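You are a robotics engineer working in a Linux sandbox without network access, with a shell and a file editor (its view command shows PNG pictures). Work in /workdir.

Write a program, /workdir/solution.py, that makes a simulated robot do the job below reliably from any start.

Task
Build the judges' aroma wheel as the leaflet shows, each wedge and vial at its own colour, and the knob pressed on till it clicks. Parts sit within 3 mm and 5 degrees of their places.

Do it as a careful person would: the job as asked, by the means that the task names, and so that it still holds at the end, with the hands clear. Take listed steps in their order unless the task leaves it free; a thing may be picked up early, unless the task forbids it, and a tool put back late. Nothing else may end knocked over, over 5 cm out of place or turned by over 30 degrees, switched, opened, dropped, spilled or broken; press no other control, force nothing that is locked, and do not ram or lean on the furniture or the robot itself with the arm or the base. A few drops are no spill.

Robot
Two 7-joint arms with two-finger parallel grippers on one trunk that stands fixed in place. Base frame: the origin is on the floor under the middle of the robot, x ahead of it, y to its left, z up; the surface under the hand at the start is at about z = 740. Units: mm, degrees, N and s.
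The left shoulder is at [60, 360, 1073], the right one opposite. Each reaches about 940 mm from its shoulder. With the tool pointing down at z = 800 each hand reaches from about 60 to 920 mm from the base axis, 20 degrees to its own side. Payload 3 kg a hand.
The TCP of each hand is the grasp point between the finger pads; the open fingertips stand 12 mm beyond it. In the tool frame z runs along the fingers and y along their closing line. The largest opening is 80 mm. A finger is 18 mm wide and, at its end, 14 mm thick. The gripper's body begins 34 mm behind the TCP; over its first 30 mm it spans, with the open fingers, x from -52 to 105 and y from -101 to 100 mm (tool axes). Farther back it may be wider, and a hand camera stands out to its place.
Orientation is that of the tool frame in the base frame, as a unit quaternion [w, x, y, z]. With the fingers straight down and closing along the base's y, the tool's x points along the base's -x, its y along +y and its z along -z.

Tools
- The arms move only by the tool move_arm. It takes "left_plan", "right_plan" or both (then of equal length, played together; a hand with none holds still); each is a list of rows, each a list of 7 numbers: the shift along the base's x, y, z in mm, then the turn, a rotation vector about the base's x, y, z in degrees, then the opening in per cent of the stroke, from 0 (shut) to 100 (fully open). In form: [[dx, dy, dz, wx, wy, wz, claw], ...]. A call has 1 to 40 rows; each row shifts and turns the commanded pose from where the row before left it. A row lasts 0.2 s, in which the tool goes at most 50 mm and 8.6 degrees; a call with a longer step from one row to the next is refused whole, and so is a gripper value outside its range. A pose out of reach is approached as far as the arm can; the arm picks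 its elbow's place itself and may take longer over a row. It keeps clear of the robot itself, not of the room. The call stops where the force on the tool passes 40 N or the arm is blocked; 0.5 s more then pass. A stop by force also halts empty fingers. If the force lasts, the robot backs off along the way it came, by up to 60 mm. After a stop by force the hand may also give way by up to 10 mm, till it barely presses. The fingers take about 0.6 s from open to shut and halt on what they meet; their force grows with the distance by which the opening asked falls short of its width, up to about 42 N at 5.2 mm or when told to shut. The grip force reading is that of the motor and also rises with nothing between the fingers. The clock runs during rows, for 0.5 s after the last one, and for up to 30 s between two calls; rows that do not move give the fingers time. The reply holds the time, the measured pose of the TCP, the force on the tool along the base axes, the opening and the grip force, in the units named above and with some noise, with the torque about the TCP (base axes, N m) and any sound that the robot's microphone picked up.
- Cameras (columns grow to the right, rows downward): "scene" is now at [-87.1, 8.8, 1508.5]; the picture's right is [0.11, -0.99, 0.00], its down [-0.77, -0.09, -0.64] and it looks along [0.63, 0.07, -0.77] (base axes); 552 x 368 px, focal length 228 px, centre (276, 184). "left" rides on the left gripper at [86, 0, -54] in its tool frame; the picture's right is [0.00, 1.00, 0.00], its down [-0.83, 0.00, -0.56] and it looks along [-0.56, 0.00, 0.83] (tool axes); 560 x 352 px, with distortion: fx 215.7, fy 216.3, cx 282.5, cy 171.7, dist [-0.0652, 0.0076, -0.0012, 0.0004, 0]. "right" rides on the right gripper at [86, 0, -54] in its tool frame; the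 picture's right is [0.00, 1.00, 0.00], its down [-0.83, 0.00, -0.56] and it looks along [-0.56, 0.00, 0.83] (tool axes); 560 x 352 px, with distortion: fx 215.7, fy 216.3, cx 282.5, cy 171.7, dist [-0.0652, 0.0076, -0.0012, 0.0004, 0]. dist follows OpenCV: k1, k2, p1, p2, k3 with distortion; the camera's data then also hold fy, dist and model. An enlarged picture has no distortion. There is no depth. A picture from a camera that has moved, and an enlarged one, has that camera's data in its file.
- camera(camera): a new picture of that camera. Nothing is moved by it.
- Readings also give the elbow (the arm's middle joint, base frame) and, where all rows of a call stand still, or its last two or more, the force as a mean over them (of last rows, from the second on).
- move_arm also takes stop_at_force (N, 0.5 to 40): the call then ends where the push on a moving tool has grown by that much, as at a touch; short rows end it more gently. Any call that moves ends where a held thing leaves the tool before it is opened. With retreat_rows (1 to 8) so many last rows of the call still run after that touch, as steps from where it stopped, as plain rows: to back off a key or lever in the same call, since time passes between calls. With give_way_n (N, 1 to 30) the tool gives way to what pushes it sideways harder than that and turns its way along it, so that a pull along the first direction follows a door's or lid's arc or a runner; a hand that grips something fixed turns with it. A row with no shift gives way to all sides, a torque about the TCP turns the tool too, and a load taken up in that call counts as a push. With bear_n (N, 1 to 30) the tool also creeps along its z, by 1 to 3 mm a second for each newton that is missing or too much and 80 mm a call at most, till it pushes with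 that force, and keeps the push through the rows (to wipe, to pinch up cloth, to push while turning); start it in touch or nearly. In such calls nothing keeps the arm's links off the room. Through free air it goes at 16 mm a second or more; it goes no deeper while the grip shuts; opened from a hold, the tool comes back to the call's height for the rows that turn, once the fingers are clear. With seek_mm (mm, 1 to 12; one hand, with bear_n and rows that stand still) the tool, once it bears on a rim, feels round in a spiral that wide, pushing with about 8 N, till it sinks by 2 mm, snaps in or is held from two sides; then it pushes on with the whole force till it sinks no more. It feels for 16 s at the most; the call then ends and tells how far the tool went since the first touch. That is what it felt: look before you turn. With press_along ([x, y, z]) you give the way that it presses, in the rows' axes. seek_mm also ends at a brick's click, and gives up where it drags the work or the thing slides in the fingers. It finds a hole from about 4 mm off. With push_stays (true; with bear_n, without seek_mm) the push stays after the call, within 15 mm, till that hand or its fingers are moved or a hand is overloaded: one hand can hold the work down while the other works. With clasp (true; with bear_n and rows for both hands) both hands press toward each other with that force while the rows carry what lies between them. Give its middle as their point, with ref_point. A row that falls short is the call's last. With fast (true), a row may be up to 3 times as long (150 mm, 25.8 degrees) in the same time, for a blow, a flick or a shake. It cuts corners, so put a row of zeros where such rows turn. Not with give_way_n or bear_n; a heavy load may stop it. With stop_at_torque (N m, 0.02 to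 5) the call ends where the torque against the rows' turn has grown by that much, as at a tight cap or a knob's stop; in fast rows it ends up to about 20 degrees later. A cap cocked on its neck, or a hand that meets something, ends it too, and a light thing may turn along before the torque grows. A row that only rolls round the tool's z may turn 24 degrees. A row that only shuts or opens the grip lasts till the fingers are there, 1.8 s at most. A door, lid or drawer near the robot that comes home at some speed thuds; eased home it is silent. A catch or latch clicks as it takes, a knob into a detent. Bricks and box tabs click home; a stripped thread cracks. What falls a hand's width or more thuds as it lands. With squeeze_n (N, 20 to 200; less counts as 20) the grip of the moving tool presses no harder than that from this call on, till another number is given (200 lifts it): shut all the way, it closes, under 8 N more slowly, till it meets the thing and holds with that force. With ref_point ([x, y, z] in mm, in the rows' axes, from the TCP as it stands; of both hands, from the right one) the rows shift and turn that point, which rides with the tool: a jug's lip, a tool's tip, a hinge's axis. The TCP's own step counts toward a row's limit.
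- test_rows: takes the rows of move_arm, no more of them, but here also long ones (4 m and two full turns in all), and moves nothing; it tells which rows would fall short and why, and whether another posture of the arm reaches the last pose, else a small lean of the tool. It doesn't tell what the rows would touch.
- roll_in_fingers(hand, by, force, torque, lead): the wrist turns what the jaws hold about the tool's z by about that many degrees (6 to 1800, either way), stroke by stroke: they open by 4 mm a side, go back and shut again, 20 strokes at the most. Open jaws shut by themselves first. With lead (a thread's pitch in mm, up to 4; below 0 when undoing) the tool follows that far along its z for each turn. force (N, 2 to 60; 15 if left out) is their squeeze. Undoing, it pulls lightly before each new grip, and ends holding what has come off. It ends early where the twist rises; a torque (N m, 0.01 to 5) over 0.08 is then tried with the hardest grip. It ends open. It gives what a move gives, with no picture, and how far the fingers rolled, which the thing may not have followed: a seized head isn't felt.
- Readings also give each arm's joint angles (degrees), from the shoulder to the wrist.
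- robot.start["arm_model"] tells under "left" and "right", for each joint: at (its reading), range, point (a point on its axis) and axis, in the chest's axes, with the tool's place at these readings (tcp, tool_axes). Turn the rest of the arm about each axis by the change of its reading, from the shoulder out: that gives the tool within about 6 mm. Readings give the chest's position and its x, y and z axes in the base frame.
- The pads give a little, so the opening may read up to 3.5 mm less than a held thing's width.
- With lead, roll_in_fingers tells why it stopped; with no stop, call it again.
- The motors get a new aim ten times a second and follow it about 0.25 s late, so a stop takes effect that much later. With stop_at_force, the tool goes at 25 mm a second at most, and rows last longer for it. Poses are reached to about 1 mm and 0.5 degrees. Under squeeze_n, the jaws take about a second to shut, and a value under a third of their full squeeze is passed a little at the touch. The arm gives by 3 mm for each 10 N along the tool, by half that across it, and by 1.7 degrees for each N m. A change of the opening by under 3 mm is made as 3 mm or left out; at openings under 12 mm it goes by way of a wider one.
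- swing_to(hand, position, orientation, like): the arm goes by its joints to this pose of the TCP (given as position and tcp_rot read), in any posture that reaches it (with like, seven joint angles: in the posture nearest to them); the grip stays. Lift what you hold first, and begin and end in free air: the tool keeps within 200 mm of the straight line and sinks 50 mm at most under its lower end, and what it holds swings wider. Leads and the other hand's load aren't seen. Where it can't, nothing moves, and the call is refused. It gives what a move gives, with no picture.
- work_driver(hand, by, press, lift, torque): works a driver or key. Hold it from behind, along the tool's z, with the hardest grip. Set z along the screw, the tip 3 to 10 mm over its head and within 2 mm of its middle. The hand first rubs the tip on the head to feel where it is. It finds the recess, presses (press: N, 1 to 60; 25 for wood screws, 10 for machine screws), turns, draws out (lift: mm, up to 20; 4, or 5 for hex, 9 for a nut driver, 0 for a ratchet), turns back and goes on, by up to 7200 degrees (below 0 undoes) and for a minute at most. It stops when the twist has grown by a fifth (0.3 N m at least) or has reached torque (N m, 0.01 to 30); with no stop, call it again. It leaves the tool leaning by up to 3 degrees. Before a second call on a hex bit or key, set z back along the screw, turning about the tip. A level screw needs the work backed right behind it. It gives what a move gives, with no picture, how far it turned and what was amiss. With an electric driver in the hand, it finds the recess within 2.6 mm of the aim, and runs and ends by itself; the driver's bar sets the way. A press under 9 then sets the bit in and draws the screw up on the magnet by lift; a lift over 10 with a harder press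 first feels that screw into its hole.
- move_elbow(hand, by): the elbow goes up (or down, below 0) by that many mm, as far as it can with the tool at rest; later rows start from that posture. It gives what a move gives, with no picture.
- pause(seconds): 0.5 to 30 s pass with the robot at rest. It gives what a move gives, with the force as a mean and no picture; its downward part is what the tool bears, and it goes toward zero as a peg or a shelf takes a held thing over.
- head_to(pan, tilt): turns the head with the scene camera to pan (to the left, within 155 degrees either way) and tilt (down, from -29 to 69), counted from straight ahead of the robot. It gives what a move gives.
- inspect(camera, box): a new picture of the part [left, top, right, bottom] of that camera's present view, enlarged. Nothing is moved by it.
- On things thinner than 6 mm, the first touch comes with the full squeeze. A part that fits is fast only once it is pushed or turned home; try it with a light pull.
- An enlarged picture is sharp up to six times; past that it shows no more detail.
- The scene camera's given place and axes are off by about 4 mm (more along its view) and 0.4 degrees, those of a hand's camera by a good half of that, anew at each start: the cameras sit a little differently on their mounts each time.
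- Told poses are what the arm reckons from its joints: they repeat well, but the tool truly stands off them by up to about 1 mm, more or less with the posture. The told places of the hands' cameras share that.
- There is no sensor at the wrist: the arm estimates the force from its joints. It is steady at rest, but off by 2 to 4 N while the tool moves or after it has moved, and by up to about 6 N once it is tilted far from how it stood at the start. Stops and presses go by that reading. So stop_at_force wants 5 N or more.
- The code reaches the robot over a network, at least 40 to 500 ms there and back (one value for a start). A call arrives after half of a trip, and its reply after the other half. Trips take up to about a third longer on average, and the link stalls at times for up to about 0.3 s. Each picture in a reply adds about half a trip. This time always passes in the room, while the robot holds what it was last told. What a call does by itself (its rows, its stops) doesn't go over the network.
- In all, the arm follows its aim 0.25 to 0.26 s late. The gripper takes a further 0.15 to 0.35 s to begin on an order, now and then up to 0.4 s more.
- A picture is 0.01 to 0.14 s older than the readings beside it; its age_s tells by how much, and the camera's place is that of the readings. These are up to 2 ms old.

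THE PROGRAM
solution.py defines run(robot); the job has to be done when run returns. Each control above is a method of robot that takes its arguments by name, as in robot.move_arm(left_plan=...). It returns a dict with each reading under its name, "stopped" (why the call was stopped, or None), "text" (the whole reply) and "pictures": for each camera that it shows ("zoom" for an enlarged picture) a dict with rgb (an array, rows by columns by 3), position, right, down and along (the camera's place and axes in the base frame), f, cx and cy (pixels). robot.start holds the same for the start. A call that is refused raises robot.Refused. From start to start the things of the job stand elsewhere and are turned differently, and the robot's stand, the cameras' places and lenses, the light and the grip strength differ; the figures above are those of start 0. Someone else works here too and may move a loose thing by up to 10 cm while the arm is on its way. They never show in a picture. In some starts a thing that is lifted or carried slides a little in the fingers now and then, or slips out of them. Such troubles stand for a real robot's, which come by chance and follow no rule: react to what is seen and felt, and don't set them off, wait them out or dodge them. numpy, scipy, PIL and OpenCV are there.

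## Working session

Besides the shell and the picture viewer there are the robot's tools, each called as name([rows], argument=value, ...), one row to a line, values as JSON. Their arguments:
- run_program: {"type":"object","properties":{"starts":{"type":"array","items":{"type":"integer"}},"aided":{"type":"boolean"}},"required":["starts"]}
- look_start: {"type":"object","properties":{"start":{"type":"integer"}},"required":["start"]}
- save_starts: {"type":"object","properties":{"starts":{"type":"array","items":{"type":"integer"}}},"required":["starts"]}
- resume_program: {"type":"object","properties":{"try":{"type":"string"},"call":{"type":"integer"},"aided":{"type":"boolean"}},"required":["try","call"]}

Start 0 reads:
time_s: 0.0
left_position: [541.6, 290.1, 1041.9]
left_tcp_rot: [0.0, 0.0, 1.0, 0.0]
left_force: [0.0, 0.0, 0.0]
left_wrist_torque: [0.0, 0.0, 0.0]
left_opening: 80.0
left_finger_force: 0.0
left_joint angles: [4.7, -8.5, 3.5, 132.9, 0.6, 55.6, 7.8]
left_elbow: [94.0, 351.8, 1398.0]
right_position: [531.6, -147.3, 994.7]
right_tcp_rot: [0.0, 0.0, 1.0, 0.0]
right_force: [0.0, 0.0, 0.0]
right_wrist_torque: [0.0, 0.0, 0.0]
right_opening: 80.0
right_finger_force: 0.0
right_joint angles: [19.1, 0.3, 5.2, 130.3, 0.0, 49.4, 24.3]
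right_elbow: [135.8, -326.0, 1389.0]
chest position: [-0.1, 0.1, 1072.9]
chest axes: [[1.0, -0.0002, 0.0], [0.0002, 1.0, 0.0], [0.0, 0.0, 1.0]]
head pan, tilt: [6.5, 50.5]
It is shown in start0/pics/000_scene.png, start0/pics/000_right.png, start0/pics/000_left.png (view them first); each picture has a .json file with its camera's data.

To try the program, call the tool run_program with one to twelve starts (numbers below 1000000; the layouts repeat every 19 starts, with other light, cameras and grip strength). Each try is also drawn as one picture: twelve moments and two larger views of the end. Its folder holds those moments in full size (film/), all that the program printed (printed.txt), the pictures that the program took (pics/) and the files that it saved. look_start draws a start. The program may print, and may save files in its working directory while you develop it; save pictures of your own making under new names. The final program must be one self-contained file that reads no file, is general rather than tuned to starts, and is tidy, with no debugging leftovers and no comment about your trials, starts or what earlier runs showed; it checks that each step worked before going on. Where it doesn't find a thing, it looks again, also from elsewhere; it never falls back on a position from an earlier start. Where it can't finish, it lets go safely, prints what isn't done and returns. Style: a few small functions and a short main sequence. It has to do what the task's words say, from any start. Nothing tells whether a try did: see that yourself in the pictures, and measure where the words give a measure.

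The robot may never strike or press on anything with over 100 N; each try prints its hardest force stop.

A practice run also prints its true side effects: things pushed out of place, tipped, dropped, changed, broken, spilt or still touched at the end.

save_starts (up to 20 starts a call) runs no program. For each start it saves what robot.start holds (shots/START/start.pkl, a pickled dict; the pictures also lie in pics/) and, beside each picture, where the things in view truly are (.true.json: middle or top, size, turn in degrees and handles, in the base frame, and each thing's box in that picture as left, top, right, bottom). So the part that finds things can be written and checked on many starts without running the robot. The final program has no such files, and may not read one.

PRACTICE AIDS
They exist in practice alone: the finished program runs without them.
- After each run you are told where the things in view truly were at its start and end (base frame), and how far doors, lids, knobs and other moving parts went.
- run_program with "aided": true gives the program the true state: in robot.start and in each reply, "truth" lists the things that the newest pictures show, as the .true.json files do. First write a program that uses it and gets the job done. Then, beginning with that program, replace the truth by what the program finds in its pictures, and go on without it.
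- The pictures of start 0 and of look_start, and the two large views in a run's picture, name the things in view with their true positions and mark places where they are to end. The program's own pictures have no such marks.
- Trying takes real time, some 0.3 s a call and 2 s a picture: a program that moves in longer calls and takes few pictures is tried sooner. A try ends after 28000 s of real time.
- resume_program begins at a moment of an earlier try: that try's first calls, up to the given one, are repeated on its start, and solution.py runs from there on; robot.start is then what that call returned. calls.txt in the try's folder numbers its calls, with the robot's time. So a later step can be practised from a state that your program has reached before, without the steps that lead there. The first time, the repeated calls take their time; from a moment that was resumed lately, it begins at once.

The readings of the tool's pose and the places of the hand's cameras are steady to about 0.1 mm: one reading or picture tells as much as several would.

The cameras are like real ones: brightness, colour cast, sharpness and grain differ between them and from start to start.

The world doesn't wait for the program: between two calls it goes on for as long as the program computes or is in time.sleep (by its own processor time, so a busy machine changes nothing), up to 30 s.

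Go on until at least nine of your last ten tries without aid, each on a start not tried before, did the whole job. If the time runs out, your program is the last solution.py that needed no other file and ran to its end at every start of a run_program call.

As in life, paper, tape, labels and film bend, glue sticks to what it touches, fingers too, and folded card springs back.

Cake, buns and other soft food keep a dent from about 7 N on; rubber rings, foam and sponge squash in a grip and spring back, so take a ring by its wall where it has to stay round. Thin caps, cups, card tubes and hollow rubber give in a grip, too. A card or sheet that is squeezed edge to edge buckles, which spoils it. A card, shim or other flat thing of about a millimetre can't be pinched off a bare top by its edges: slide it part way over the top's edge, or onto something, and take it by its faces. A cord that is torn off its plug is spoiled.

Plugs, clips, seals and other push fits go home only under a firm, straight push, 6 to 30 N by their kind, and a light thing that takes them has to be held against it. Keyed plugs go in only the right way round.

```bash
cd /workdir; ls -laR . | head -50; cat start0/pics/*.json; nproc; free -g; python3 -c "import cv2, scipy, numpy; print(cv2.__version__, scipy.__version__, numpy.__version__)"
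```

```text
.:
total 16
drwxr-xr-x  4 agent agent 4096 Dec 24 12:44 .
drwxr-xr-x 22 root  root  4096 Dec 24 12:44 ..
drwxr-xr-x  2 agent agent 4096 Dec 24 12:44 pics
drwxr-xr-x  3 agent agent 4096 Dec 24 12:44 start0

./pics:
total 8
drwxr-xr-x 2 agent agent 4096 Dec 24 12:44 .
drwxr-xr-x 4 agent agent 4096 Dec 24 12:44 ..

./start0:
total 12
drwxr-xr-x 3 agent agent 4096 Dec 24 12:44 .
drwxr-xr-x 4 agent agent 4096 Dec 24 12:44 ..
drwxr-xr-x 2 agent agent 4096 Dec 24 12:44 pics

./start0/pics:
total 864
drwxr-xr-x 2 agent agent   4096 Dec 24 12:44 .
drwxr-xr-x 3 agent agent   4096 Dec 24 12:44 ..
-rw-r--r-- 1 agent agent    271 Jan  1  1970 000_left.json
-rw-r--r-- 1 agent agent 282138 Jan  1  1970 000_left.png
-rw-r--r-- 1 agent agent    275 Jan  1  1970 000_right.json
-rw-r--r-- 1 agent agent 270732 Jan  1  1970 000_right.png
-rw-r--r-- 1 agent agent    193 Jan  1  1970 000_scene.json
-rw-r--r-- 1 agent agent 305445 Jan  1  1970 000_scene.png
{"position": [455.4, 289.6, 1096.7], "right": [0.0002, 1.0, -0.001], "down": [0.8271, 0.0003, 0.5621], "along": [0.5621, -0.001, -0.8271], "f": 215.7, "cx": 282.5, "cy": 171.7, "fy": 216.3, "dist": [-0.0652, 0.0076, -0.0012, 0.0004, 0], "model": "radial", "age_s": 0.042}{"position": [445.4, -146.1, 1049.1], "right": [0.0009, 1.0, -0.0001], "down": [0.8272, -0.0006, 0.5619], "along": [0.5619, -0.0006, -0.8272], "f": 215.7, "cx": 282.5, "cy": 171.7, "fy": 216.3, "dist": [-0.0652, 0.0076, -0.0012, 0.0004, 0], "model": "radial", "age_s": 0.052}{"position": [-87.1, 8.8, 1508.5], "right": [0.1125, -0.9937, 0.0], "down": [-0.7665, -0.0868, -0.6363], "along": [0.6323, 0.0716, -0.7714], "f": 227.5, "cx": 276.0, "cy": 184.0, "age_s": 0.04}2
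               total        used        free      shared  buff/cache   available
Mem:               3           0           3           0           0           3
Swap:              0           0           0
4.12.0 1.16.1 2.3.5
```

View /workdir/start0/pics/000_scene.png

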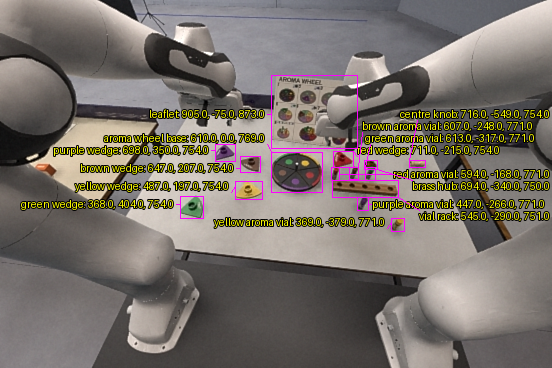

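View /workdir/start0/pics/000_right.png

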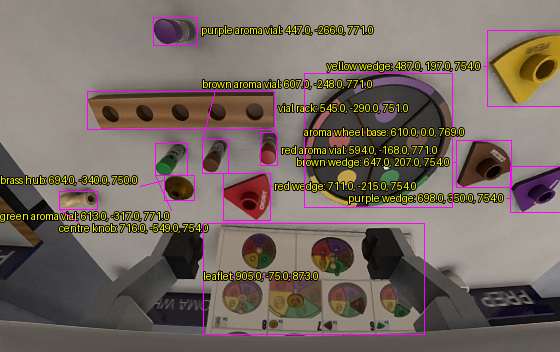

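View /workdir/start0/pics/000_left.png

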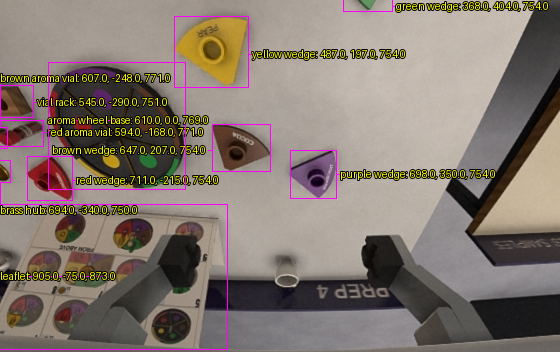

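save_starts(starts=[0,1,2,3,4,5,6,7,8,9,10,11,12,13,14,15,16,17,18])

```text
shots/0: start.pkl, pics/000_scene.true.json, pics/000_right.true.json, pics/000_left.true.json
shots/1: start.pkl, pics/000_scene.true.json, pics/000_right.true.json, pics/000_left.true.json
shots/2: start.pkl, pics/000_scene.true.json, pics/000_right.true.json, pics/000_left.true.json
shots/3: start.pkl, pics/000_scene.true.json, pics/000_right.true.json, pics/000_left.true.json
shots/4: start.pkl, pics/000_scene.true.json, pics/000_right.true.json, pics/000_left.true.json
shots/5: start.pkl, pics/000_scene.true.json, pics/000_right.true.json, pics/000_left.true.json
shots/6: start.pkl, pics/000_scene.true.json, pics/000_right.true.json, pics/000_left.true.json
shots/7: start.pkl, pics/000_scene.true.json, pics/000_right.true.json, pics/000_left.true.json
shots/8: start.pkl, pics/000_scene.true.json, pics/000_right.true.json, pics/000_left.true.json
shots/9: start.pkl, pics/000_scene.true.json, pics/000_right.true.json, pics/000_left.true.json
shots/10: start.pkl, pics/000_scene.true.json, pics/000_right.true.json, pics/000_left.true.json
shots/11: start.pkl, pics/000_scene.true.json, pics/000_right.true.json, pics/000_left.true.json
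shots/12: start.pkl, pics/000_scene.true.json, pics/000_right.true.json, pics/000_left.true.json
shots/13: start.pkl, pics/000_scene.true.json, pics/000_right.true.json, pics/000_left.true.json
shots/14: start.pkl, pics/000_scene.true.json, pics/000_right.true.json, pics/000_left.true.json
shots/15: start.pkl, pics/000_scene.true.json, pics/000_right.true.json, pics/000_left.true.json
shots/16: start.pkl, pics/000_scene.true.json, pics/000_right.true.json, pics/000_left.true.json
shots/17: start.pkl, pics/000_scene.true.json, pics/000_right.true.json, pics/000_left.true.json
shots/18: start.pkl, pics/000_scene.true.json, pics/000_right.true.json, pics/000_left.true.json
```

look_start(start=1)

```text
time_s: 0.0
left_position: [589.3, 308.6, 1066.6]
left_tcp_rot: [0.0, 0.0, 1.0, 0.0]
left_force: [0.0, 0.0, 0.0]
left_wrist_torque: [0.0, 0.0, 0.0]
left_opening: 80.0
left_finger_force: 0.1
left_joint angles: [4.2, -2.4, 1.3, 122.1, 0.1, 60.3, 5.5]
left_elbow: [129.1, 353.1, 1392.0]
right_position: [586.2, -242.0, 982.8]
right_tcp_rot: [0.0, -0.002, 1.0, 0.0]
right_force: [0.0, 0.0, 0.0]
right_wrist_torque: [0.0, 0.0, 0.0]
right_opening: 80.0
right_finger_force: 0.1
right_joint angles: [8.2, 4.8, 4.5, 126.6, -0.6, 48.7, 12.9]
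right_elbow: [165.9, -338.1, 1381.2]
chest position: [0.2, 0.1, 1073.1]
chest axes: [[1.0, 0.0, 0.0], [0.0, 1.0, 0.0], [0.0, 0.0, 1.0]]
head pan, tilt: [-4.4, 47.5]
pictures: runs/002_start1/pics/000_scene.png, runs/002_start1/pics/000_right.png, runs/002_start1/pics/000_left.png
```

```bash
cd /workdir; cat shots/0/pics/000_scene.true.json; echo; ls shots/0 shots/0/pics; python3 -c "
import pickle
s=pickle.load(open('shots/0/start.pkl','rb'))
for k,v in s.items():
    if k=='pictures':
        for c,p in v.items(): print(c,{a:(b if a!='rgb' else b.shape) for a,b in p.items()})
    else: print(k,repr(v))
"
```

```text
{"time_s": 0.0, "things": [{"name": "purple wedge", "centre": [698.0, 350.0, 754.0], "size": [114.0, 87.0, 29.0], "yaw": 172.0, "tilt": 0, "foot_top_z": [740.0, 769.0], "box": [215, 144, 235, 161]}, {"name": "purple aroma vial", "centre": [447.0, -266.0, 771.0], "size": [22.0, 22.0, 62.0], "yaw": 141.0, "tilt": 0, "foot_top_z": [740.0, 802.0], "box": [357, 197, 368, 210]}, {"name": "red wedge", "centre": [711.0, -215.0, 754.0], "size": [114.0, 87.0, 29.0], "yaw": 169.0, "tilt": 0, "foot_top_z": [740.0, 769.0], "box": [333, 151, 353, 167]}, {"name": "red aroma vial", "centre": [594.0, -168.0, 771.0], "size": [22.0, 22.0, 62.0], "yaw": -119.0, "tilt": 0, "foot_top_z": [740.0, 802.0], "box": [331, 167, 339, 180]}, {"name": "yellow wedge", "centre": [487.0, 197.0, 754.0], "size": [114.0, 87.0, 29.0], "yaw": -73.0, "tilt": 0, "foot_top_z": [740.0, 769.0], "box": [235, 181, 262, 199]}, {"name": "yellow aroma vial", "centre": [369.0, -379.0, 771.0], "size": [22.0, 22.0, 62.0], "yaw": 128.0, "tilt": 0, "foot_top_z": [740.0, 802.0], "box": [391, 218, 404, 231]}, {"name": "green wedge", "centre": [368.0, 404.0, 754.0], "size": [114.0, 87.0, 29.0], "yaw": 27.0, "tilt":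 0, "foot_top_z": [740.0, 769.0], "box": [180, 196, 203, 218]}, {"name": "green aroma vial", "centre": [613.0, -317.0, 771.0], "size": [22.0, 22.0, 62.0], "yaw": -135.0, "tilt": 0, "foot_top_z": [740.0, 802.0], "box": [365, 167, 375, 180]}, {"name": "brown wedge", "centre": [647.0, 207.0, 754.0], "size": [114.0, 87.0, 29.0], "yaw": -119.0, "tilt": 0, "foot_top_z": [740.0, 769.0], "box": [240, 156, 260, 172]}, {"name": "brown aroma vial", "centre": [607.0, -248.0, 771.0], "size": [22.0, 22.0, 62.0], "yaw": -43.0, "tilt": 0, "foot_top_z": [740.0, 802.0], "box": [349, 167, 358, 179]}, {"name": "brass hub", "centre": [694.0, -340.0, 750.0], "size": [54.0, 54.0, 20.0], "yaw": -102.0, "tilt": 0, "foot_top_z": [740.0, 760.0], "box": [364, 160, 377, 169]}, {"name": "centre knob", "centre": [716.0, -549.0, 754.0], "size": [30.0, 30.0, 60.0], "yaw": 95.0, "tilt": 88, "foot_top_z": [738.0, 770.0], "box": [409, 160, 425, 167]}, {"name": "vial rack", "centre": [545.0, -290.0, 751.0], "size": [260.0, 44.0, 22.0], "yaw": -90.0, "tilt": 0, "foot_top_z": [740.0, 762.0], "box": [332, 180, 398, 197]}, {"name": "aroma wheel base", "centre": [610.0, 0.0, 769.0], "size": [226.0, 226.0, 59.0], "yaw": -90.0, "tilt": 0, "foot_top_z": [740.0, 799.0], "box": [271, 152, 322, 192]}, {"name": "leaflet", "centre": [905.0, -75.0, 873.0], "size": [420.0, 193.0, 265.0], "yaw": -94.0, "tilt": 0, "foot_top_z": [740.0, 1005.0], "box": [271, 75, 357, 148]}]}
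shots/0:
pics
start.pkl

shots/0/pics:
000_left.json
000_left.png
000_left.true.json
000_right.json
000_right.png
000_right.true.json
000_scene.json
000_scene.png
000_scene.true.json
stopped None
text 'time_s: 0.0\nleft_position: [541.6, 290.1, 1041.9]\nleft_tcp_rot: [0.0, 0.0, 1.0, 0.0]\nleft_force: [0.0, 0.0, 0.0]\nleft_wrist_torque: [0.0, 0.0, 0.0]\nleft_opening: 80.0\nleft_finger_force: 0.0\nleft_joint angles: [4.7, -8.5, 3.5, 132.9, 0.6, 55.6, 7.8]\nleft_elbow: [94.0, 351.8, 1398.0]\nright_position: [531.6, -147.3, 994.7]\nright_tcp_rot: [0.0, 0.0, 1.0, 0.0]\nright_force: [0.0, 0.0, 0.0]\nright_wrist_torque: [0.0, 0.0, 0.0]\nright_opening: 80.0\nright_finger_force: 0.0\nright_joint angles: [19.1, 0.3, 5.2, 130.3, 0.0, 49.4, 24.3]\nright_elbow: [135.8, -326.0, 1389.0]\nchest position: [-0.1, 0.1, 1072.9]\nchest axes: [[1.0, -0.0002, 0.0], [0.0002, 1.0, 0.0], [0.0, 0.0, 1.0]]\nhead pan, tilt: [6.5, 50.5]'
time_s 0.0
left_position [541.6, 290.1, 1041.9]
left_tcp_rot [0.0, 0.0, 1.0, 0.0]
left_force [0.0, 0.0, 0.0]
left_wrist_torque [0.0, 0.0, 0.0]
left_opening 80.0
left_finger_force 0.0
left_joint angles [4.7, -8.5, 3.5, 132.9, 0.6, 55.6, 7.8]
left_elbow [94.0, 351.8, 1398.0]
right_position [531.6, -147.3, 994.7]
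right_tcp_rot [0.0, 0.0, 1.0, 0.0]
right_force [0.0, 0.0, 0.0]
right_wrist_torque [0.0, 0.0, 0.0]
right_opening 80.0
right_finger_force 0.0
right_joint angles [19.1, 0.3, 5.2, 130.3, 0.0, 49.4, 24.3]
right_elbow [135.8, -326.0, 1389.0]
chest position [-0.1, 0.1, 1072.9]
chest axes [[1.0, -0.0002, 0.0], [0.0002, 1.0, 0.0], [0.0, 0.0, 1.0]]
head pan, tilt [6.5, 50.5]
scene {'position': array([ -87.1,    8.8, 1508.5]), 'right': array([ 0.1125, -0.9937,  0.    ]), 'down': array([-0.7665, -0.0868, -0.6363]), 'along': array([ 0.6323,  0.0716, -0.7714]), 'f': 227.5, 'cx': 276.0, 'cy': 184.0, 'age_s': 0.04, 'rgb': (368, 552, 3)}
right {'position': array([ 445.4, -146.1, 1049.1]), 'right': array([ 9.e-04,  1.e+00, -1.e-04]), 'down': array([ 8.272e-01, -6.000e-04,  5.619e-01]), 'along': array([ 5.619e-01, -6.000e-04, -8.272e-01]), 'f': 215.7, 'cx': 282.5, 'cy': 171.7, 'fy': 216.3, 'dist': array([-0.0652,  0.0076, -0.0012,  0.0004,  0.    ]), 'model': 'radial', 'age_s': 0.052, 'rgb': (352, 560, 3)}
left {'position': array([ 455.4,  289.6, 1096.7]), 'right': array([ 2.e-04,  1.e+00, -1.e-03]), 'down': array([8.271e-01, 3.000e-04, 5.621e-01]), 'along': array([ 0.5621, -0.001 , -0.8271]), 'f': 215.7, 'cx': 282.5, 'cy': 171.7, 'fy': 216.3, 'dist': array([-0.0652,  0.0076, -0.0012,  0.0004,  0.    ]), 'model': 'radial', 'age_s': 0.042, 'rgb': (352, 560, 3)}
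arm_model {'left': {'at': [4.7, -8.48, 3.48, 132.86, 0.65, 55.56, 7.82], 'range': [[-164.0, 164.0], [-99.0, 99.0], [-164.0, 164.0], [6.0, 174.0], [-164.0, 164.0], [-33.0, 179.0], [-209.0, 119.0]], 'point': [[60.0, 360.0, 0.0], [60.0, 360.0, 0.0], [13.6, 363.8, 312.5], [94.3, 352.2, 324.7], [454.3, 302.0, 175.9], [454.3, 302.0, 175.9], [541.6, 290.0, 68.9]], 'axis': [[0.0, 0.0, -1.0], [0.082, 0.9966, 0.0], [0.1469, -0.0121, -0.9891], [0.1416, 0.9899, 0.0089], [-0.8176, 0.1119, 0.5649], [0.1353, 0.9908, -0.0004], [-0.0007, 0.0005, 1.0]], 'slides': [False, False, False, False, False, False, False], 'tcp': [541.7, 290.0, -31.1], 'tool_axes': [[-1.0, -0.0008, -0.0007], [-0.0008, 1.0, -0.0005], [0.0007, -0.0005, -1.0]]}, 'right': {'at': [19.06, 0.25, 5.24, 130.31, -0.02, 49.4, 24.3], 'range': [[-164.0, 164.0], [-99.0, 99.0], [-164.0, 164.0], [6.0, 174.0], [-164.0, 164.0], [-33.0, 179.0], [-209.0, 119.0]], 'point': [[60.0, -360.0, 0.0], [60.0, -360.0, 0.0], [61.3, -359.5, 316.0], [136.5, -325.6, 315.6], [451.3, -183.4, 128.6], [451.3, -183.4, 128.6], [531.5, -147.1, 21.7]], 'axis': [[0.0, 0.0, 1.0], [-0.3265, 0.9452, 0.0], [0.0042, 0.0014, 1.0], [-0.4115, 0.9114, 0.0004], [0.6923, 0.3128, -0.6503], [-0.4117, 0.9113, 0.0001], [0.0006, 0.0004, -1.0]], 'slides': [False, False, False, False, False, False, False], 'tcp': [531.6, -147.1, -78.3], 'tool_axes': [[-1.0, -0.0003, -0.0006], [-0.0003, 1.0, 0.0004], [0.0006, 0.0004, -1.0]]}}
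```

View /workdir/runs/002_start1/pics/000_scene.png

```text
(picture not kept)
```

```bash
cd /workdir; cat > tab.py <<'E'
import json,pickle,cv2,numpy as np
for s in range(19):
    th={}
    for c in ['scene','left','right']:
        for t in json.load(open(f'shots/{s}/pics/000_{c}.true.json'))['things']: th[t['name']]=t
    st=pickle.load(open(f'shots/{s}/start.pkl','rb'))
    print('==',s,st['left_position'],st['right_position'],st['head pan, tilt'],st['chest position'], st['pictures']['scene']['position'], st['pictures']['scene']['f'])
    print('  '+'; '.join(f"{n.replace(' aroma','')} {[int(x) for x in t['centre']]} y{int(t['yaw'])}"+(f" T{t['tilt']}" if t['tilt'] else '') for n,t in sorted(th.items(),key=lambda kv:kv[0].split()[-1]+kv[0])))
ims=[cv2.imread(f'shots/{s}/pics/000_scene.png') for s in range(19)]
ims=[cv2.resize(i[40:270,90:470],None,fx=1.3,fy=1.3) for i in ims]; ims.append(ims[0]*0)
cv2.imwrite('/tmp/sheet.png',np.vstack([np.hstack(ims[i*4:i*4+4]) for i in range(5)]))
E
python3 tab.py
```

```text
== 0 [541.6, 290.1, 1041.9] [531.6, -147.3, 994.7] [6.5, 50.5] [-0.1, 0.1, 1072.9] [ -87.1    8.8 1508.5] 227.5
  aroma wheel base [610, 0, 769] y-90; brass hub [694, -340, 750] y-102; centre knob [716, -549, 754] y95 T88; leaflet [905, -75, 873] y-94; vial rack [545, -290, 751] y-90; brown vial [607, -248, 771] y-43; green vial [613, -317, 771] y-135; purple vial [447, -266, 771] y141; red vial [594, -168, 771] y-119; yellow vial [369, -379, 771] y128; brown wedge [647, 207, 754] y-119; green wedge [368, 404, 754] y27; purple wedge [698, 350, 754] y172; red wedge [711, -215, 754] y169; yellow wedge [487, 197, 754] y-73
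== 1 [589.3, 308.6, 1066.6] [586.2, -242.0, 982.8] [-4.4, 47.5] [0.2, 0.1, 1073.1] [ -84.2   -6.2 1512.6] 264.0
  aroma wheel base [710, -50, 769] y-90; brass hub [438, -289, 750] y-165; centre knob [812, -467, 754] y-74 T88; vial rack [645, -340, 751] y-90; brown vial [572, -228, 771] y-144; green vial [611, -339, 771] y126; purple vial [570, -407, 771] y129; red vial [458, -131, 771] y-20; yellow vial [723, -504, 771] y141; brown wedge [738, 174, 754] y178; green wedge [518, 303, 754] y4; purple wedge [838, 326, 754] y124; red wedge [795, -313, 754] y69; yellow wedge [512, 68, 754] y19
== 2 [616.2, 180.8, 1020.9] [578.8, -221.1, 987.3] [-10.5, 49.2] [-0.1, -0.2, 1073.0] [ -84.9  -14.7 1507.9] 209.2
  aroma wheel base [660, -100, 769] y-90; brass hub [722, -551, 750] y6; centre knob [875, -394, 754] y-131 T88; vial rack [595, -390, 751] y-90; brown vial [522, -311, 771] y3; green vial [496, -407, 771] y174; purple vial [702, -441, 771] y-71; red vial [458, -254, 771] y-177; yellow vial [524, -514, 771] y124; brown wedge [717, 99, 754] y114; green wedge [538, 230, 754] y70; purple wedge [850, 288, 754] y179; red wedge [747, -336, 754] y159; yellow wedge [583, 83, 754] y90
== 3 [511.5, 268.1, 1076.1] [515.0, -230.4, 1019.6] [5.6, 48.6] [0.0, -0.1, 1073.0] [ -85.3    7.7 1511.1] 232.6
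  aroma wheel base [610, -50, 769] y-90; brass hub [791, -431, 750] y50; centre knob [700, -386, 754] y-117 T88; vial rack [429, -224, 751] y-104; brown vial [621, -254, 771] y-19; green vial [463, -247, 771] y55; purple vial [587, -356, 771] y-88; red vial [516, -231, 771] y-118; yellow vial [502, -386, 771] y78; brown wedge [741, 189, 754] y2; green wedge [469, 333, 754] y-141; purple wedge [686, 362, 754] y-74; red wedge [751, -247, 754] y-106; yellow wedge [555, 162, 754] y-157
== 4 [552.8, 186.1, 993.6] [457.8, -257.0, 993.9] [-11.7, 49.7] [0.1, -0.0, 1072.8] [ -87.5  -15.9 1509.6] 283.8
  aroma wheel base [610, -150, 769] y-90; brass hub [368, -184, 750] y-118; centre knob [698, -637, 754] y-146 T88; vial rack [545, -440, 751] y-90; brown vial [471, -320, 771] y156; green vial [478, -423, 771] y-149; purple vial [481, -509, 771] y155; red vial [387, -322, 771] y-176; yellow vial [555, -657, 771] y131; brown wedge [708, 66, 754] y21; green wedge [678, 220, 754] y153; purple wedge [843, 217, 754] y-74; red wedge [698, -428, 754] y124; yellow wedge [542, 71, 754] y-172
== 5 [536.7, 113.3, 1051.5] [447.7, -269.8, 1065.5] [-12.3, 52.5] [-0.1, -0.1, 1072.9] [ -90.3  -16.1 1505.9] 220.8
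  aroma wheel base [610, -150, 769] y-90; brass hub [392, -561, 750] y19; centre knob [705, -606, 754] y143 T88; vial rack [545, -440, 751] y-90; brown vial [467, -413, 771] y140; green vial [413, -339, 771] y116; purple vial [545, -492, 776] y-90; red vial [418, -186, 771] y-118; yellow vial [629, -518, 771] y131; brown wedge [612, 134, 754] y157; green wedge [396, 185, 754] y-17; purple wedge [682, 301, 754] y-110; red wedge [675, -378, 754] y-105; yellow wedge [450, 35, 754] y-179
== 6 [526.4, 217.8, 1043.1] [620.5, -270.7, 1083.7] [-2.8, 44.5] [0.1, 0.0, 1073.1] [ -81.5   -4.  1516.9] 286.6
  aroma wheel base [760, -100, 769] y-90; brass hub [865, -468, 750] y54; centre knob [794, -569, 754] y-128 T88; vial rack [695, -390, 751] y-90; brown vial [583, -355, 771] y-155; green vial [744, -366, 771] y46; purple vial [780, -480, 771] y-8; red vial [750, -317, 771] y-57; yellow vial [769, -436, 771] y167; brown wedge [858, 138, 754] y-33; green wedge [647, 306, 754] y-64; purple wedge [840, 359, 754] y163; red wedge [852, -343, 754] y83; yellow wedge [672, 171, 754] y-179
== 7 [567.8, 364.4, 1078.1] [504.1, -129.4, 1040.8] [-2.9, 50.5] [0.1, -0.1, 1072.7] [ -86.8   -3.9 1508.4] 218.1
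  aroma wheel base [710, 0, 769] y-90; brass hub [600, -230, 750] y89; centre knob [556, -505, 754] y-102 T88; vial rack [710, -293, 751] y-69; brown vial [691, -244, 776] y-69; green vial [710, -293, 776] y-69; purple vial [537, -230, 771] y-35; red vial [673, -196, 776] y-69; yellow vial [554, -329, 771] y84; brown wedge [700, 243, 754] y27; green wedge [423, 332, 754] y39; purple wedge [784, 394, 754] y79; red wedge [863, -290, 754] y-175; yellow wedge [505, 166, 754] y-148
== 8 [628.0, 253.6, 1087.9] [538.1, -220.7, 992.3] [-8.8, 49.5] [0.2, 0.0, 1073.0] [ -86.6  -11.9 1509.9] 260.9
  aroma wheel base [610, -100, 769] y-90; brass hub [754, -508, 750] y21; centre knob [594, -585, 754] y160 T88; leaflet [939, -106, 873] y-97; vial rack [561, -376, 751] y-90; brown vial [361, -231, 771] y2; green vial [385, -377, 771] y117; purple vial [437, -414, 771] y-107; red vial [466, -126, 771] y-63; yellow vial [597, -439, 771] y131; brown wedge [728, 102, 754] y89; green wedge [578, 297, 754] y90; purple wedge [752, 251, 754] y-93; red wedge [696, -371, 754] y-5; yellow wedge [593, 130, 754] y-16
== 9 [530.4, 371.2, 999.2] [479.0, -73.9, 996.2] [2.4, 51.2] [-0.1, -0.1, 1072.9] [ -87.3    3.3 1507.6] 248.9
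  aroma wheel base [610, 50, 769] y-90; brass hub [446, -319, 750] y175; centre knob [810, -310, 754] y151 T88; vial rack [545, -240, 751] y-90; brown vial [379, -96, 771] y-49; green vial [590, -172, 771] y153; purple vial [639, -309, 771] y21; red vial [507, -112, 771] y-152; yellow vial [585, -276, 771] y52; brown wedge [668, 297, 754] y-120; green wedge [416, 417, 754] y-8; purple wedge [647, 470, 754] y33; red wedge [714, -199, 754] y-92; yellow wedge [428, 231, 754] y9
== 10 [492.8, 173.3, 1077.1] [519.7, -269.0, 1028.3] [-8.9, 49.0] [0.1, -0.2, 1073.1] [ -86.3  -12.2 1510.5] 276.9
  aroma wheel base [660, -100, 769] y-90; brass hub [723, -474, 750] y-56; centre knob [735, -568, 754] y-167 T88; vial rack [595, -390, 751] y-90; brown vial [641, -322, 771] y53; green vial [400, -350, 771] y138; purple vial [491, -465, 771] y152; red vial [426, -273, 771] y-57; yellow vial [463, -544, 771] y148; brown wedge [780, 100, 754] y178; green wedge [618, 353, 754] y162; purple wedge [768, 296, 754] y78; red wedge [742, -327, 754] y-126; yellow wedge [581, 133, 754] y-134
== 11 [586.6, 352.4, 1026.0] [519.3, -195.9, 980.8] [6.4, 47.9] [-0.1, -0.1, 1073.0] [ -84.8    8.9 1512. ] 229.7
  aroma wheel base [660, -50, 769] y-90; brass hub [806, -518, 750] y70; centre knob [800, -438, 754] y-161 T88; vial rack [595, -340, 751] y-90; brown vial [527, -218, 771] y41; green vial [426, -241, 771] y135; purple vial [774, -349, 771] y36; red vial [479, -215, 771] y-116; yellow vial [675, -543, 771] y-44; brown wedge [727, 251, 754] y-86; green wedge [545, 350, 754] y32; purple wedge [818, 388, 754] y-10; red wedge [776, -249, 754] y-92; yellow wedge [582, 193, 754] y1
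== 12 [588.7, 288.8, 1043.2] [570.2, -240.1, 991.0] [4.1, 50.7] [0.1, -0.0, 1073.0] [ -87.     5.6 1508.3] 257.3
  aroma wheel base [660, -50, 769] y-90; brass hub [406, -339, 750] y112; centre knob [687, -418, 754] y-13 T88; vial rack [595, -340, 751] y-90; brown vial [517, -298, 771] y88; green vial [595, -340, 776] y-90; purple vial [595, -392, 776] y-90; red vial [454, -145, 771] y-84; yellow vial [663, -560, 771] y64; brown wedge [766, 160, 754] y-65; green wedge [579, 387, 754] y-6; purple wedge [725, 311, 754] y85; red wedge [727, -264, 754] y39; yellow wedge [596, 194, 754] y-116
== 13 [458.0, 345.0, 1032.5] [418.2, -578.7, 1063.4] [8.4, 47.9] [-0.0, -0.0, 1073.0] [ -85.1   11.7 1512.1] 236.2
  brass hub [789, -400, 750] y147; centre knob [617, -430, 754] y84 T88; brown vial [656, -189, 771] y33; green vial [661, -246, 771] y-135; purple vial [467, -298, 771] y-96; red vial [656, -110, 771] y-82; yellow vial [736, -280, 771] y17; brown wedge [790, 283, 754] y172; green wedge [507, 495, 754] y56; purple wedge [788, 430, 754] y-51; red wedge [808, -178, 754] y178; yellow wedge [605, 285, 754] y-115
== 14 [532.7, 259.3, 1013.3] [527.5, -199.7, 1045.9] [-1.1, 49.4] [-0.0, 0.1, 1073.2] [-8.57e+01 -1.50e+00  1.51e+03] 219.2
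  aroma wheel base [610, -100, 769] y-90; brass hub [396, -290, 750] y-10; centre knob [674, -561, 754] y141 T88; vial rack [545, -390, 751] y-90; brown vial [618, -355, 771] y-135; green vial [635, -451, 771] y91; purple vial [396, -377, 771] y30; red vial [503, -314, 771] y-150; yellow vial [679, -482, 771] y-130; brown wedge [666, 126, 754] y-171; green wedge [494, 346, 754] y56; purple wedge [651, 344, 754] y120; red wedge [726, -368, 754] y-7; yellow wedge [506, 126, 754] y79
== 15 [519.1, 238.5, 984.3] [541.9, -140.5, 1058.9] [-4.8, 50.4] [-0.2, 0.1, 1073.3] [ -86.9   -6.5 1508.7] 261.9
  aroma wheel base [610, -50, 769] y-90; brass hub [792, -403, 750] y-164; centre knob [595, -552, 754] y74 T88; vial rack [568, -334, 751] y-91; brown vial [569, -282, 776] y-91; green vial [467, -205, 771] y-172; purple vial [345, -317, 771] y127; red vial [461, -126, 771] y-2; yellow vial [458, -462, 771] y-156; brown wedge [682, 148, 754] y111; green wedge [586, 365, 754] y21; purple wedge [806, 363, 754] y-103; red wedge [702, -277, 754] y142; yellow wedge [549, 163, 754] y-86
== 16 [599.3, 183.0, 1010.8] [498.1, -258.7, 1050.6] [-7.1, 50.0] [-0.0, -0.1, 1073.1] [ -86.8   -9.6 1509.2] 245.2
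  aroma wheel base [660, -100, 769] y-90; brass hub [522, -608, 750] y53; centre knob [820, -519, 754] y-175 T88; vial rack [459, -364, 751] y-90; brown vial [541, -337, 771] y47; green vial [608, -429, 771] y-105; purple vial [639, -339, 771] y-4; red vial [453, -216, 771] y57; yellow vial [666, -507, 771] y86; brown wedge [744, 126, 754] y-114; green wedge [456, 223, 754] y-171; purple wedge [667, 343, 754] y-84; red wedge [752, -367, 754] y-31; yellow wedge [573, 80, 754] y-4
== 17 [576.0, 163.8, 1085.6] [585.4, -310.7, 1033.0] [-5.2, 47.2] [-0.1, -0.1, 1073.0] [ -84.    -7.3 1513. ] 237.9
  aroma wheel base [660, -150, 769] y-90; brass hub [725, -459, 750] y94; centre knob [782, -600, 754] y57 T88; leaflet [952, -246, 873] y-93; vial rack [595, -440, 751] y-90; brown vial [640, -355, 771] y76; green vial [514, -507, 771] y-65; purple vial [441, -488, 771] y158; red vial [535, -365, 771] y-89; yellow vial [720, -556, 771] y18; brown wedge [727, 81, 754] y86; green wedge [646, 316, 754] y73; purple wedge [799, 243, 754] y143; red wedge [743, -342, 754] y-81; yellow wedge [593, 125, 754] y-38
== 18 [567.8, 372.2, 1030.8] [621.3, -227.4, 986.5] [-1.2, 47.6] [-0.1, 0.1, 1073.1] [ -84.    -1.7 1512.5] 219.8
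  aroma wheel base [710, -50, 769] y-90; brass hub [829, -400, 750] y136; centre knob [766, -474, 770] y-75; vial rack [645, -340, 751] y-90; brown vial [536, -168, 771] y76; green vial [645, -340, 776] y-90; purple vial [510, -334, 771] y-42; red vial [503, -77, 771] y-165; yellow vial [483, -401, 771] y60; brown wedge [744, 169, 754] y-106; green wedge [550, 300, 754] y-85; purple wedge [751, 391, 754] y-85; red wedge [763, -273, 754] y173; yellow wedge [510, 123, 754] y132
```

View /tmp/sheet.png

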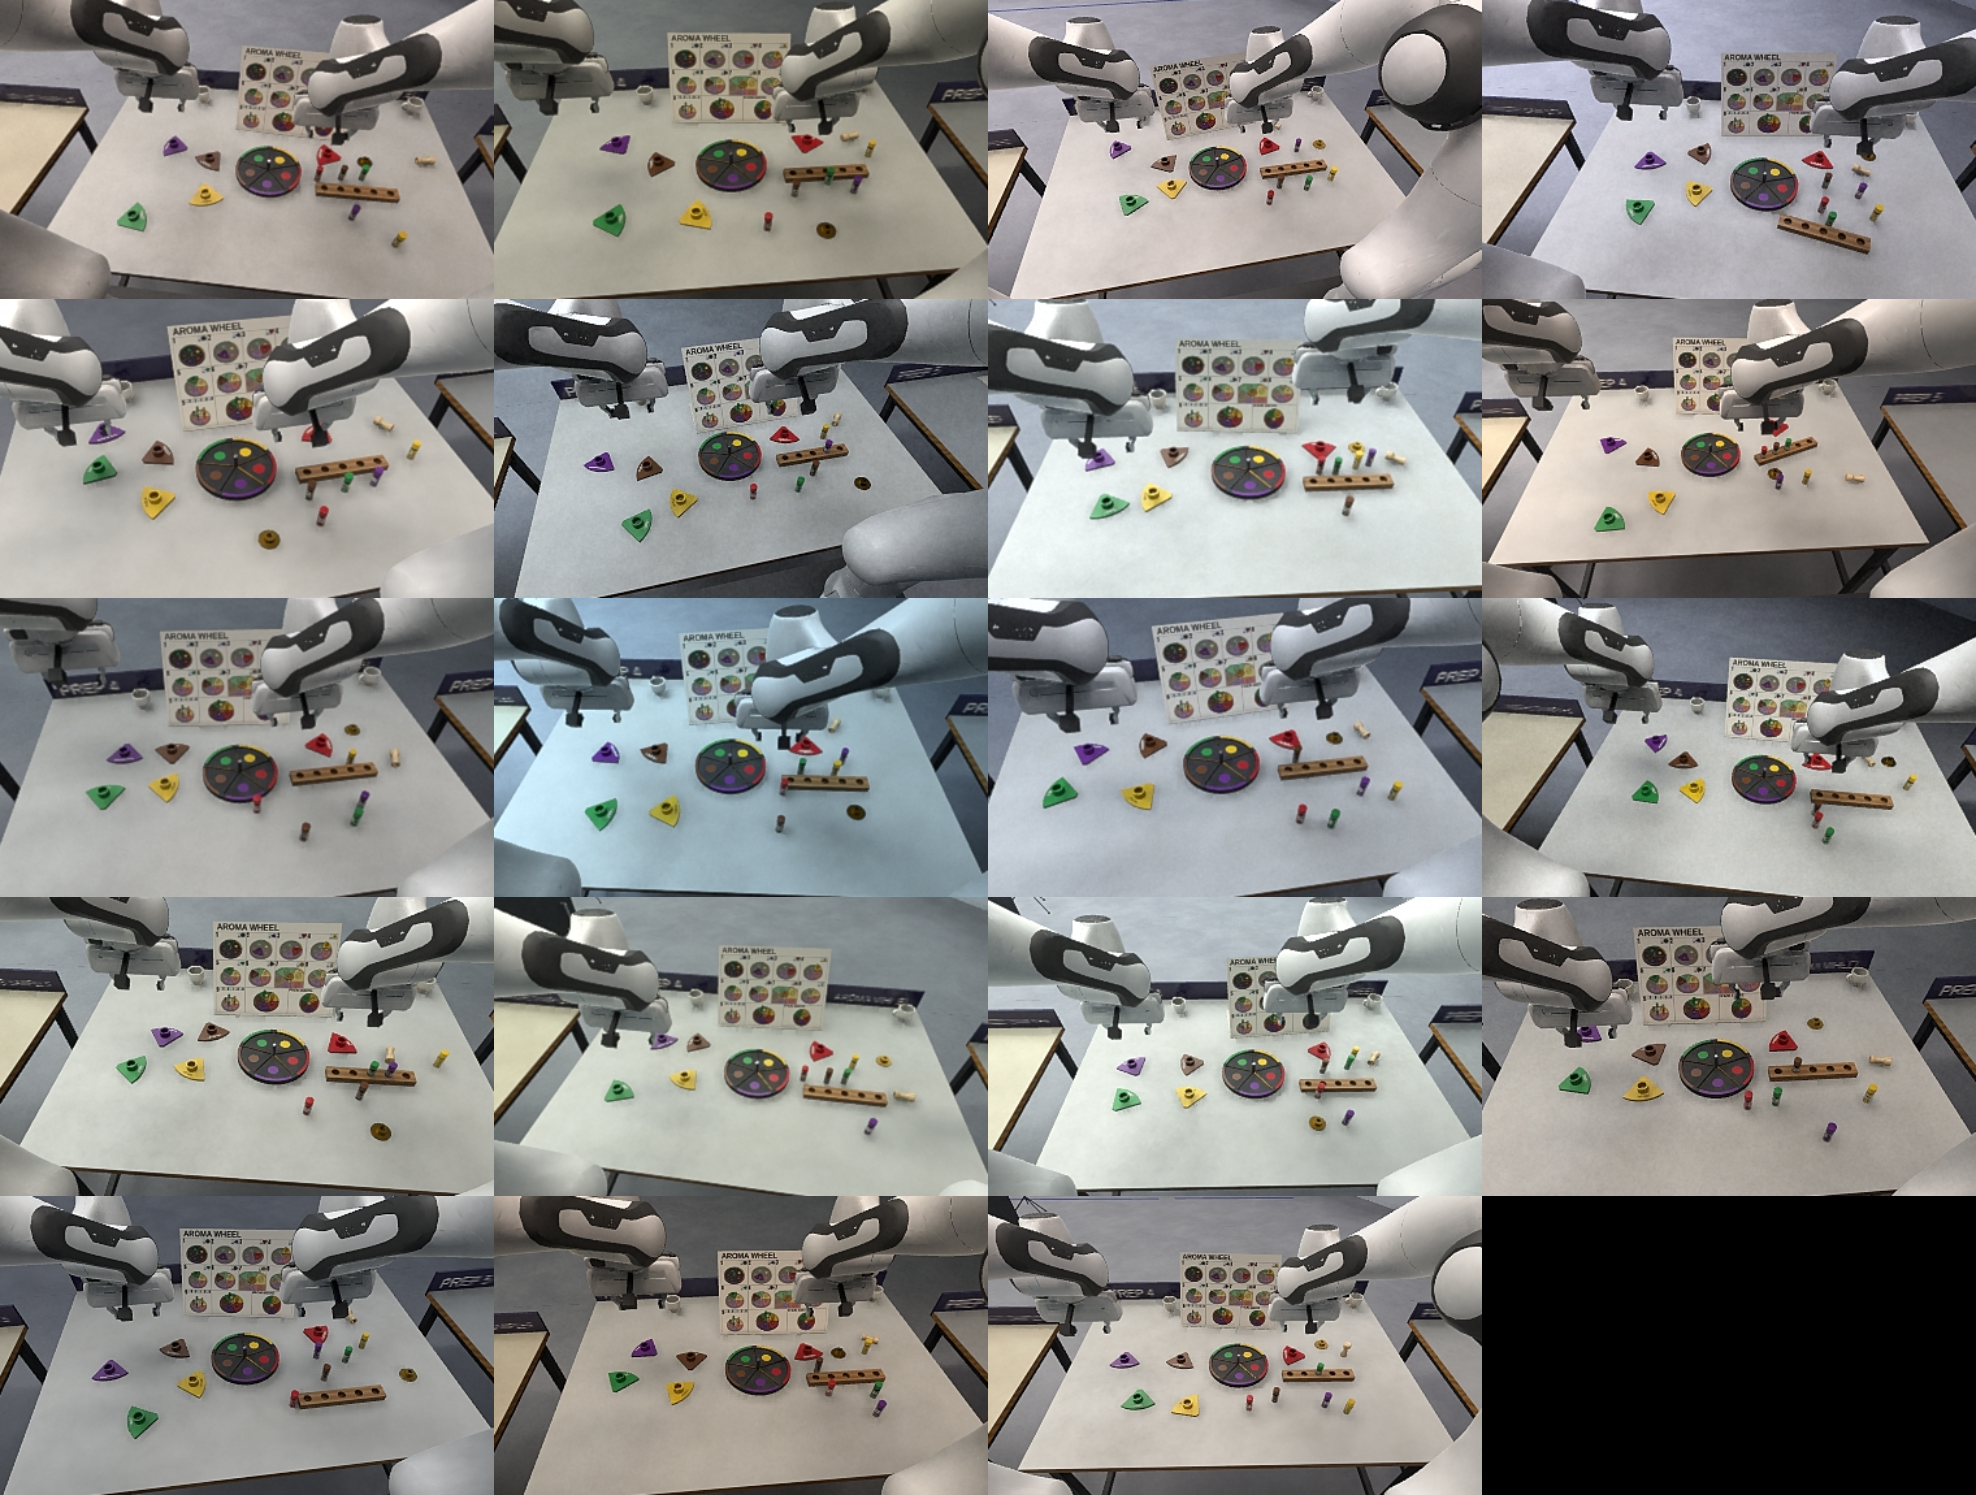

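```bash
cd /workdir; cat > solution.py <<'E'
import numpy as np, cv2
def run(robot):
    r=robot.move_arm(left_plan=[[-20,30,0,0,0,0,100]]*6,right_plan=[[-30,-45,0,0,0,0,100]]*6)
    print(r['text'], r['pictures'].keys())
    r=robot.camera(camera='scene')
    print(r['text'], r['pictures'].keys())
    for box in ([220,60,330,150],[220,60,280,105],[270,60,330,105],[220,100,280,145],[270,100,330,145],[235,135,315,200]):
        r=robot.inspect(camera='scene',box=box)
        p=r['pictures']['zoom']
        print(r['text'],{k:(v if k!='rgb' else v.shape) for k,v in p.items()})
E
```

```text
(no output)
```

run_program(starts=[1], aided=true)

```text
start 1: the program crashed; ended at 0 s after 1 calls; force stops 0; side effects: none; picture: runs/003_start1/film.png
truly, at the start (base frame, mm): purple wedge middle [838.0, 326.0, 754.0], turned 124.0 degrees; purple aroma vial middle [570.0, -407.0, 771.0], turned 129.0 degrees; red wedge middle [795.0, -313.0, 754.0], turned 69.0 degrees; red aroma vial middle [458.0, -131.0, 771.0], turned -20.0 degrees; yellow wedge middle [512.0, 68.0, 754.0], turned 19.0 degrees; yellow aroma vial middle [723.0, -504.0, 771.0], turned 141.0 degrees; green wedge middle [518.0, 303.0, 754.0], turned 4.0 degrees; green aroma vial middle [611.0, -339.0, 771.0], turned 126.0 degrees; brown wedge middle [738.0, 174.0, 754.0], turned 178.0 degrees; brown aroma vial middle [572.0, -228.0, 771.0], turned -144.0 degrees; brass hub middle [438.0, -289.0, 750.0], turned -165.0 degrees; centre knob middle [812.0, -467.0, 754.0], turned -74.0 degrees; vial rack middle [645.0, -340.0, 751.0], turned -90.0 degrees; aroma wheel base middle [710.0, -50.0, 769.0], turned -90.0 degrees
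truly, at the end (base frame, mm): purple wedge middle [838.0, 326.0, 754.0], turned 124.0 degrees; purple aroma vial middle [570.0, -407.0, 771.0], turned 129.0 degrees; red wedge middle [795.0, -313.0, 754.0], turned 69.0 degrees; red aroma vial middle [458.0, -131.0, 771.0], turned -20.0 degrees; yellow wedge middle [512.0, 68.0, 754.0], turned 19.0 degrees; yellow aroma vial middle [723.0, -504.0, 771.0], turned 141.0 degrees; green wedge middle [518.0, 303.0, 754.0], turned 4.0 degrees; green aroma vial middle [611.0, -339.0, 771.0], turned 126.0 degrees; brown wedge middle [738.0, 174.0, 754.0], turned 178.0 degrees; brown aroma vial middle [572.0, -228.0, 771.0], turned -144.0 degrees; brass hub middle [438.0, -289.0, 750.0], turned -165.0 degrees; centre knob middle [812.0, -467.0, 754.0], turned -74.0 degrees; vial rack middle [645.0, -340.0, 751.0], turned -90.0 degrees; aroma wheel base middle [710.0, -50.0, 769.0], turned -90.0 degrees
Traceback (most recent call last):
  File "solution.py", line 3, in run
    r=robot.move_arm(left_plan=[[-20,30,0,0,0,0,100]]*6,right_plan=[[-30,-45,0,0,0,0,100]]*6)
Refused: row 1 steps farther than a row can; nothing moved
```

```bash
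cd /workdir; sed -i 's/\[\[-30,-45,0,0,0,0,100\]\]/[[-25,-40,0,0,0,0,100]]/' solution.py
```

```text
(no output)
```

run_program(starts=[1], aided=true)

```text
start 1: the program ran to its end; ended at 2 s after 8 calls; force stops 0; side effects: none; picture: runs/004_start1/film.png
truly, at the start (base frame, mm): purple wedge middle [838.0, 326.0, 754.0], turned 124.0 degrees; purple aroma vial middle [570.0, -407.0, 771.0], turned 129.0 degrees; red wedge middle [795.0, -313.0, 754.0], turned 69.0 degrees; red aroma vial middle [458.0, -131.0, 771.0], turned -20.0 degrees; yellow wedge middle [512.0, 68.0, 754.0], turned 19.0 degrees; yellow aroma vial middle [723.0, -504.0, 771.0], turned 141.0 degrees; green wedge middle [518.0, 303.0, 754.0], turned 4.0 degrees; green aroma vial middle [611.0, -339.0, 771.0], turned 126.0 degrees; brown wedge middle [738.0, 174.0, 754.0], turned 178.0 degrees; brown aroma vial middle [572.0, -228.0, 771.0], turned -144.0 degrees; brass hub middle [438.0, -289.0, 750.0], turned -165.0 degrees; centre knob middle [812.0, -467.0, 754.0], turned -74.0 degrees; vial rack middle [645.0, -340.0, 751.0], turned -90.0 degrees; aroma wheel base middle [710.0, -50.0, 769.0], turned -90.0 degrees
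truly, at the end (base frame, mm): purple wedge middle [838.0, 326.0, 754.0], turned 124.0 degrees; purple aroma vial middle [570.0, -407.0, 771.0], turned 129.0 degrees; red wedge middle [795.0, -313.0, 754.0], turned 69.0 degrees; red aroma vial middle [458.0, -131.0, 771.0], turned -20.0 degrees; yellow wedge middle [512.0, 68.0, 754.0], turned 19.0 degrees; yellow aroma vial middle [723.0, -504.0, 771.0], turned 141.0 degrees; green wedge middle [518.0, 303.0, 754.0], turned 4.0 degrees; green aroma vial middle [611.0, -339.0, 771.0], turned 126.0 degrees; brown wedge middle [738.0, 174.0, 754.0], turned 178.0 degrees; brown aroma vial middle [572.0, -228.0, 771.0], turned -144.0 degrees; brass hub middle [438.0, -289.0, 750.0], turned -165.0 degrees; centre knob middle [812.0, -467.0, 754.0], turned -74.0 degrees; vial rack middle [645.0, -340.0, 751.0], turned -90.0 degrees
8, -20.7, -11.0, 140.8, -4.3, 59.5, -14.0]
left_elbow: [23.0, 372.0, 1397.0]
right_position: [436.0, -482.0, 982.1]
right_tcp_rot: [0.001, -0.002, 1.0, 0.002]
right_force: [-0.7, 1.7, -2.1]
right_wrist_torque: [-0.39, -0.17, -0.06]
right_opening: 80.0
right_finger_force: 0.1
right_joint angles: [-6.5, -19.5, -11.9, 153.4, -5.2, 45.7, -14.3]
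right_elbow: [28.9, -374.0, 1398.0]
left joints allow a turn about the tool's z of: [240.0, -140.0]
right joints allow a turn about the tool's z of: [140.0, -230.0]
chest position: [0.5, 0.1, 1073.1]
chest axes: [[1.0, 0.0, -0.0003], [0.0, 1.0, 0.0], [0.0003, 0.0, 1.0]]
head pan, tilt: [-4.4, 47.5] dict_keys([])
taken dict_keys(['scene'])
4.09 times; it has an f, cx and cy of its own {'position': array([ -84.5,   -6.2, 1512.6]), 'right': array([-0.0774, -0.997 ,  0.    ]), 'down': array([-0.7354,  0.0571, -0.6752]), 'along': array([ 0.6732, -0.0522, -0.7376]), 'f': 1079.3, 'cx': 280.1, 'cy': 507.0, 'age_s': 0.027, 'rgb': (368, 552, 3)}
8.18 times; it has an f, cx and cy of its own {'position': array([ -84.2,   -6.2, 1512.6]), 'right': array([-0.0774, -0.997 ,  0.    ]), 'down': array([-0.7355,  0.0571, -0.6751]), 'along': array([ 0.673 , -0.0523, -0.7378]), 'f': 2158.6, 'cx': 488.6, 'cy': 1014.0, 'age_s': 0.027, 'rgb': (368, 552, 3)}
8.18 times; it has an f, cx and cy of its own {'position': array([ -84.3,   -6.2, 1512.6]), 'right': array([-0.0774, -0.997 ,  0.    ]), 'down': array([-0.7355,  0.0571, -0.6751]), 'along': array([ 0.6731, -0.0523, -0.7377]), 'f': 2158.6, 'cx': 79.7, 'cy': 1014.0, 'age_s': 0.027, 'rgb': (368, 552, 3)}
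8.18 times; it has an f, cx and cy of its own {'position': array([ -84.3,   -6.2, 1512.6]), 'right': array([-0.0774, -0.997 ,  0.    ]), 'down': array([-0.7355,  0.0571, -0.6752]), 'along': array([ 0.6731, -0.0522, -0.7377]), 'f': 2158.6, 'cx': 488.6, 'cy': 686.9, 'age_s': 0.027, 'rgb': (368, 552, 3)}
8.18 times; it has an f, cx and cy of its own {'position': array([ -84.2,   -6.2, 1512.6]), 'right': array([-0.0774, -0.997 ,  0.    ]), 'down': array([-0.7355,  0.0571, -0.6751]), 'along': array([ 0.6731, -0.0522, -0.7377]), 'f': 2158.6, 'cx': 79.7, 'cy': 686.9, 'age_s': 0.04, 'rgb': (368, 552, 3)}
5.66 times; it has an f, cx and cy of its own {'position': array([ -84.2,   -6.2, 1512.6]), 'right': array([-0.0774, -0.997 ,  0.    ]), 'down': array([-0.7355,  0.0571, -0.6751]), 'along': array([ 0.6731, -0.0522, -0.7377]), 'f': 1494.4, 'cx': 281.7, 'cy': 277.4, 'age_s': 0.04, 'rgb': (368, 552, 3)}
```

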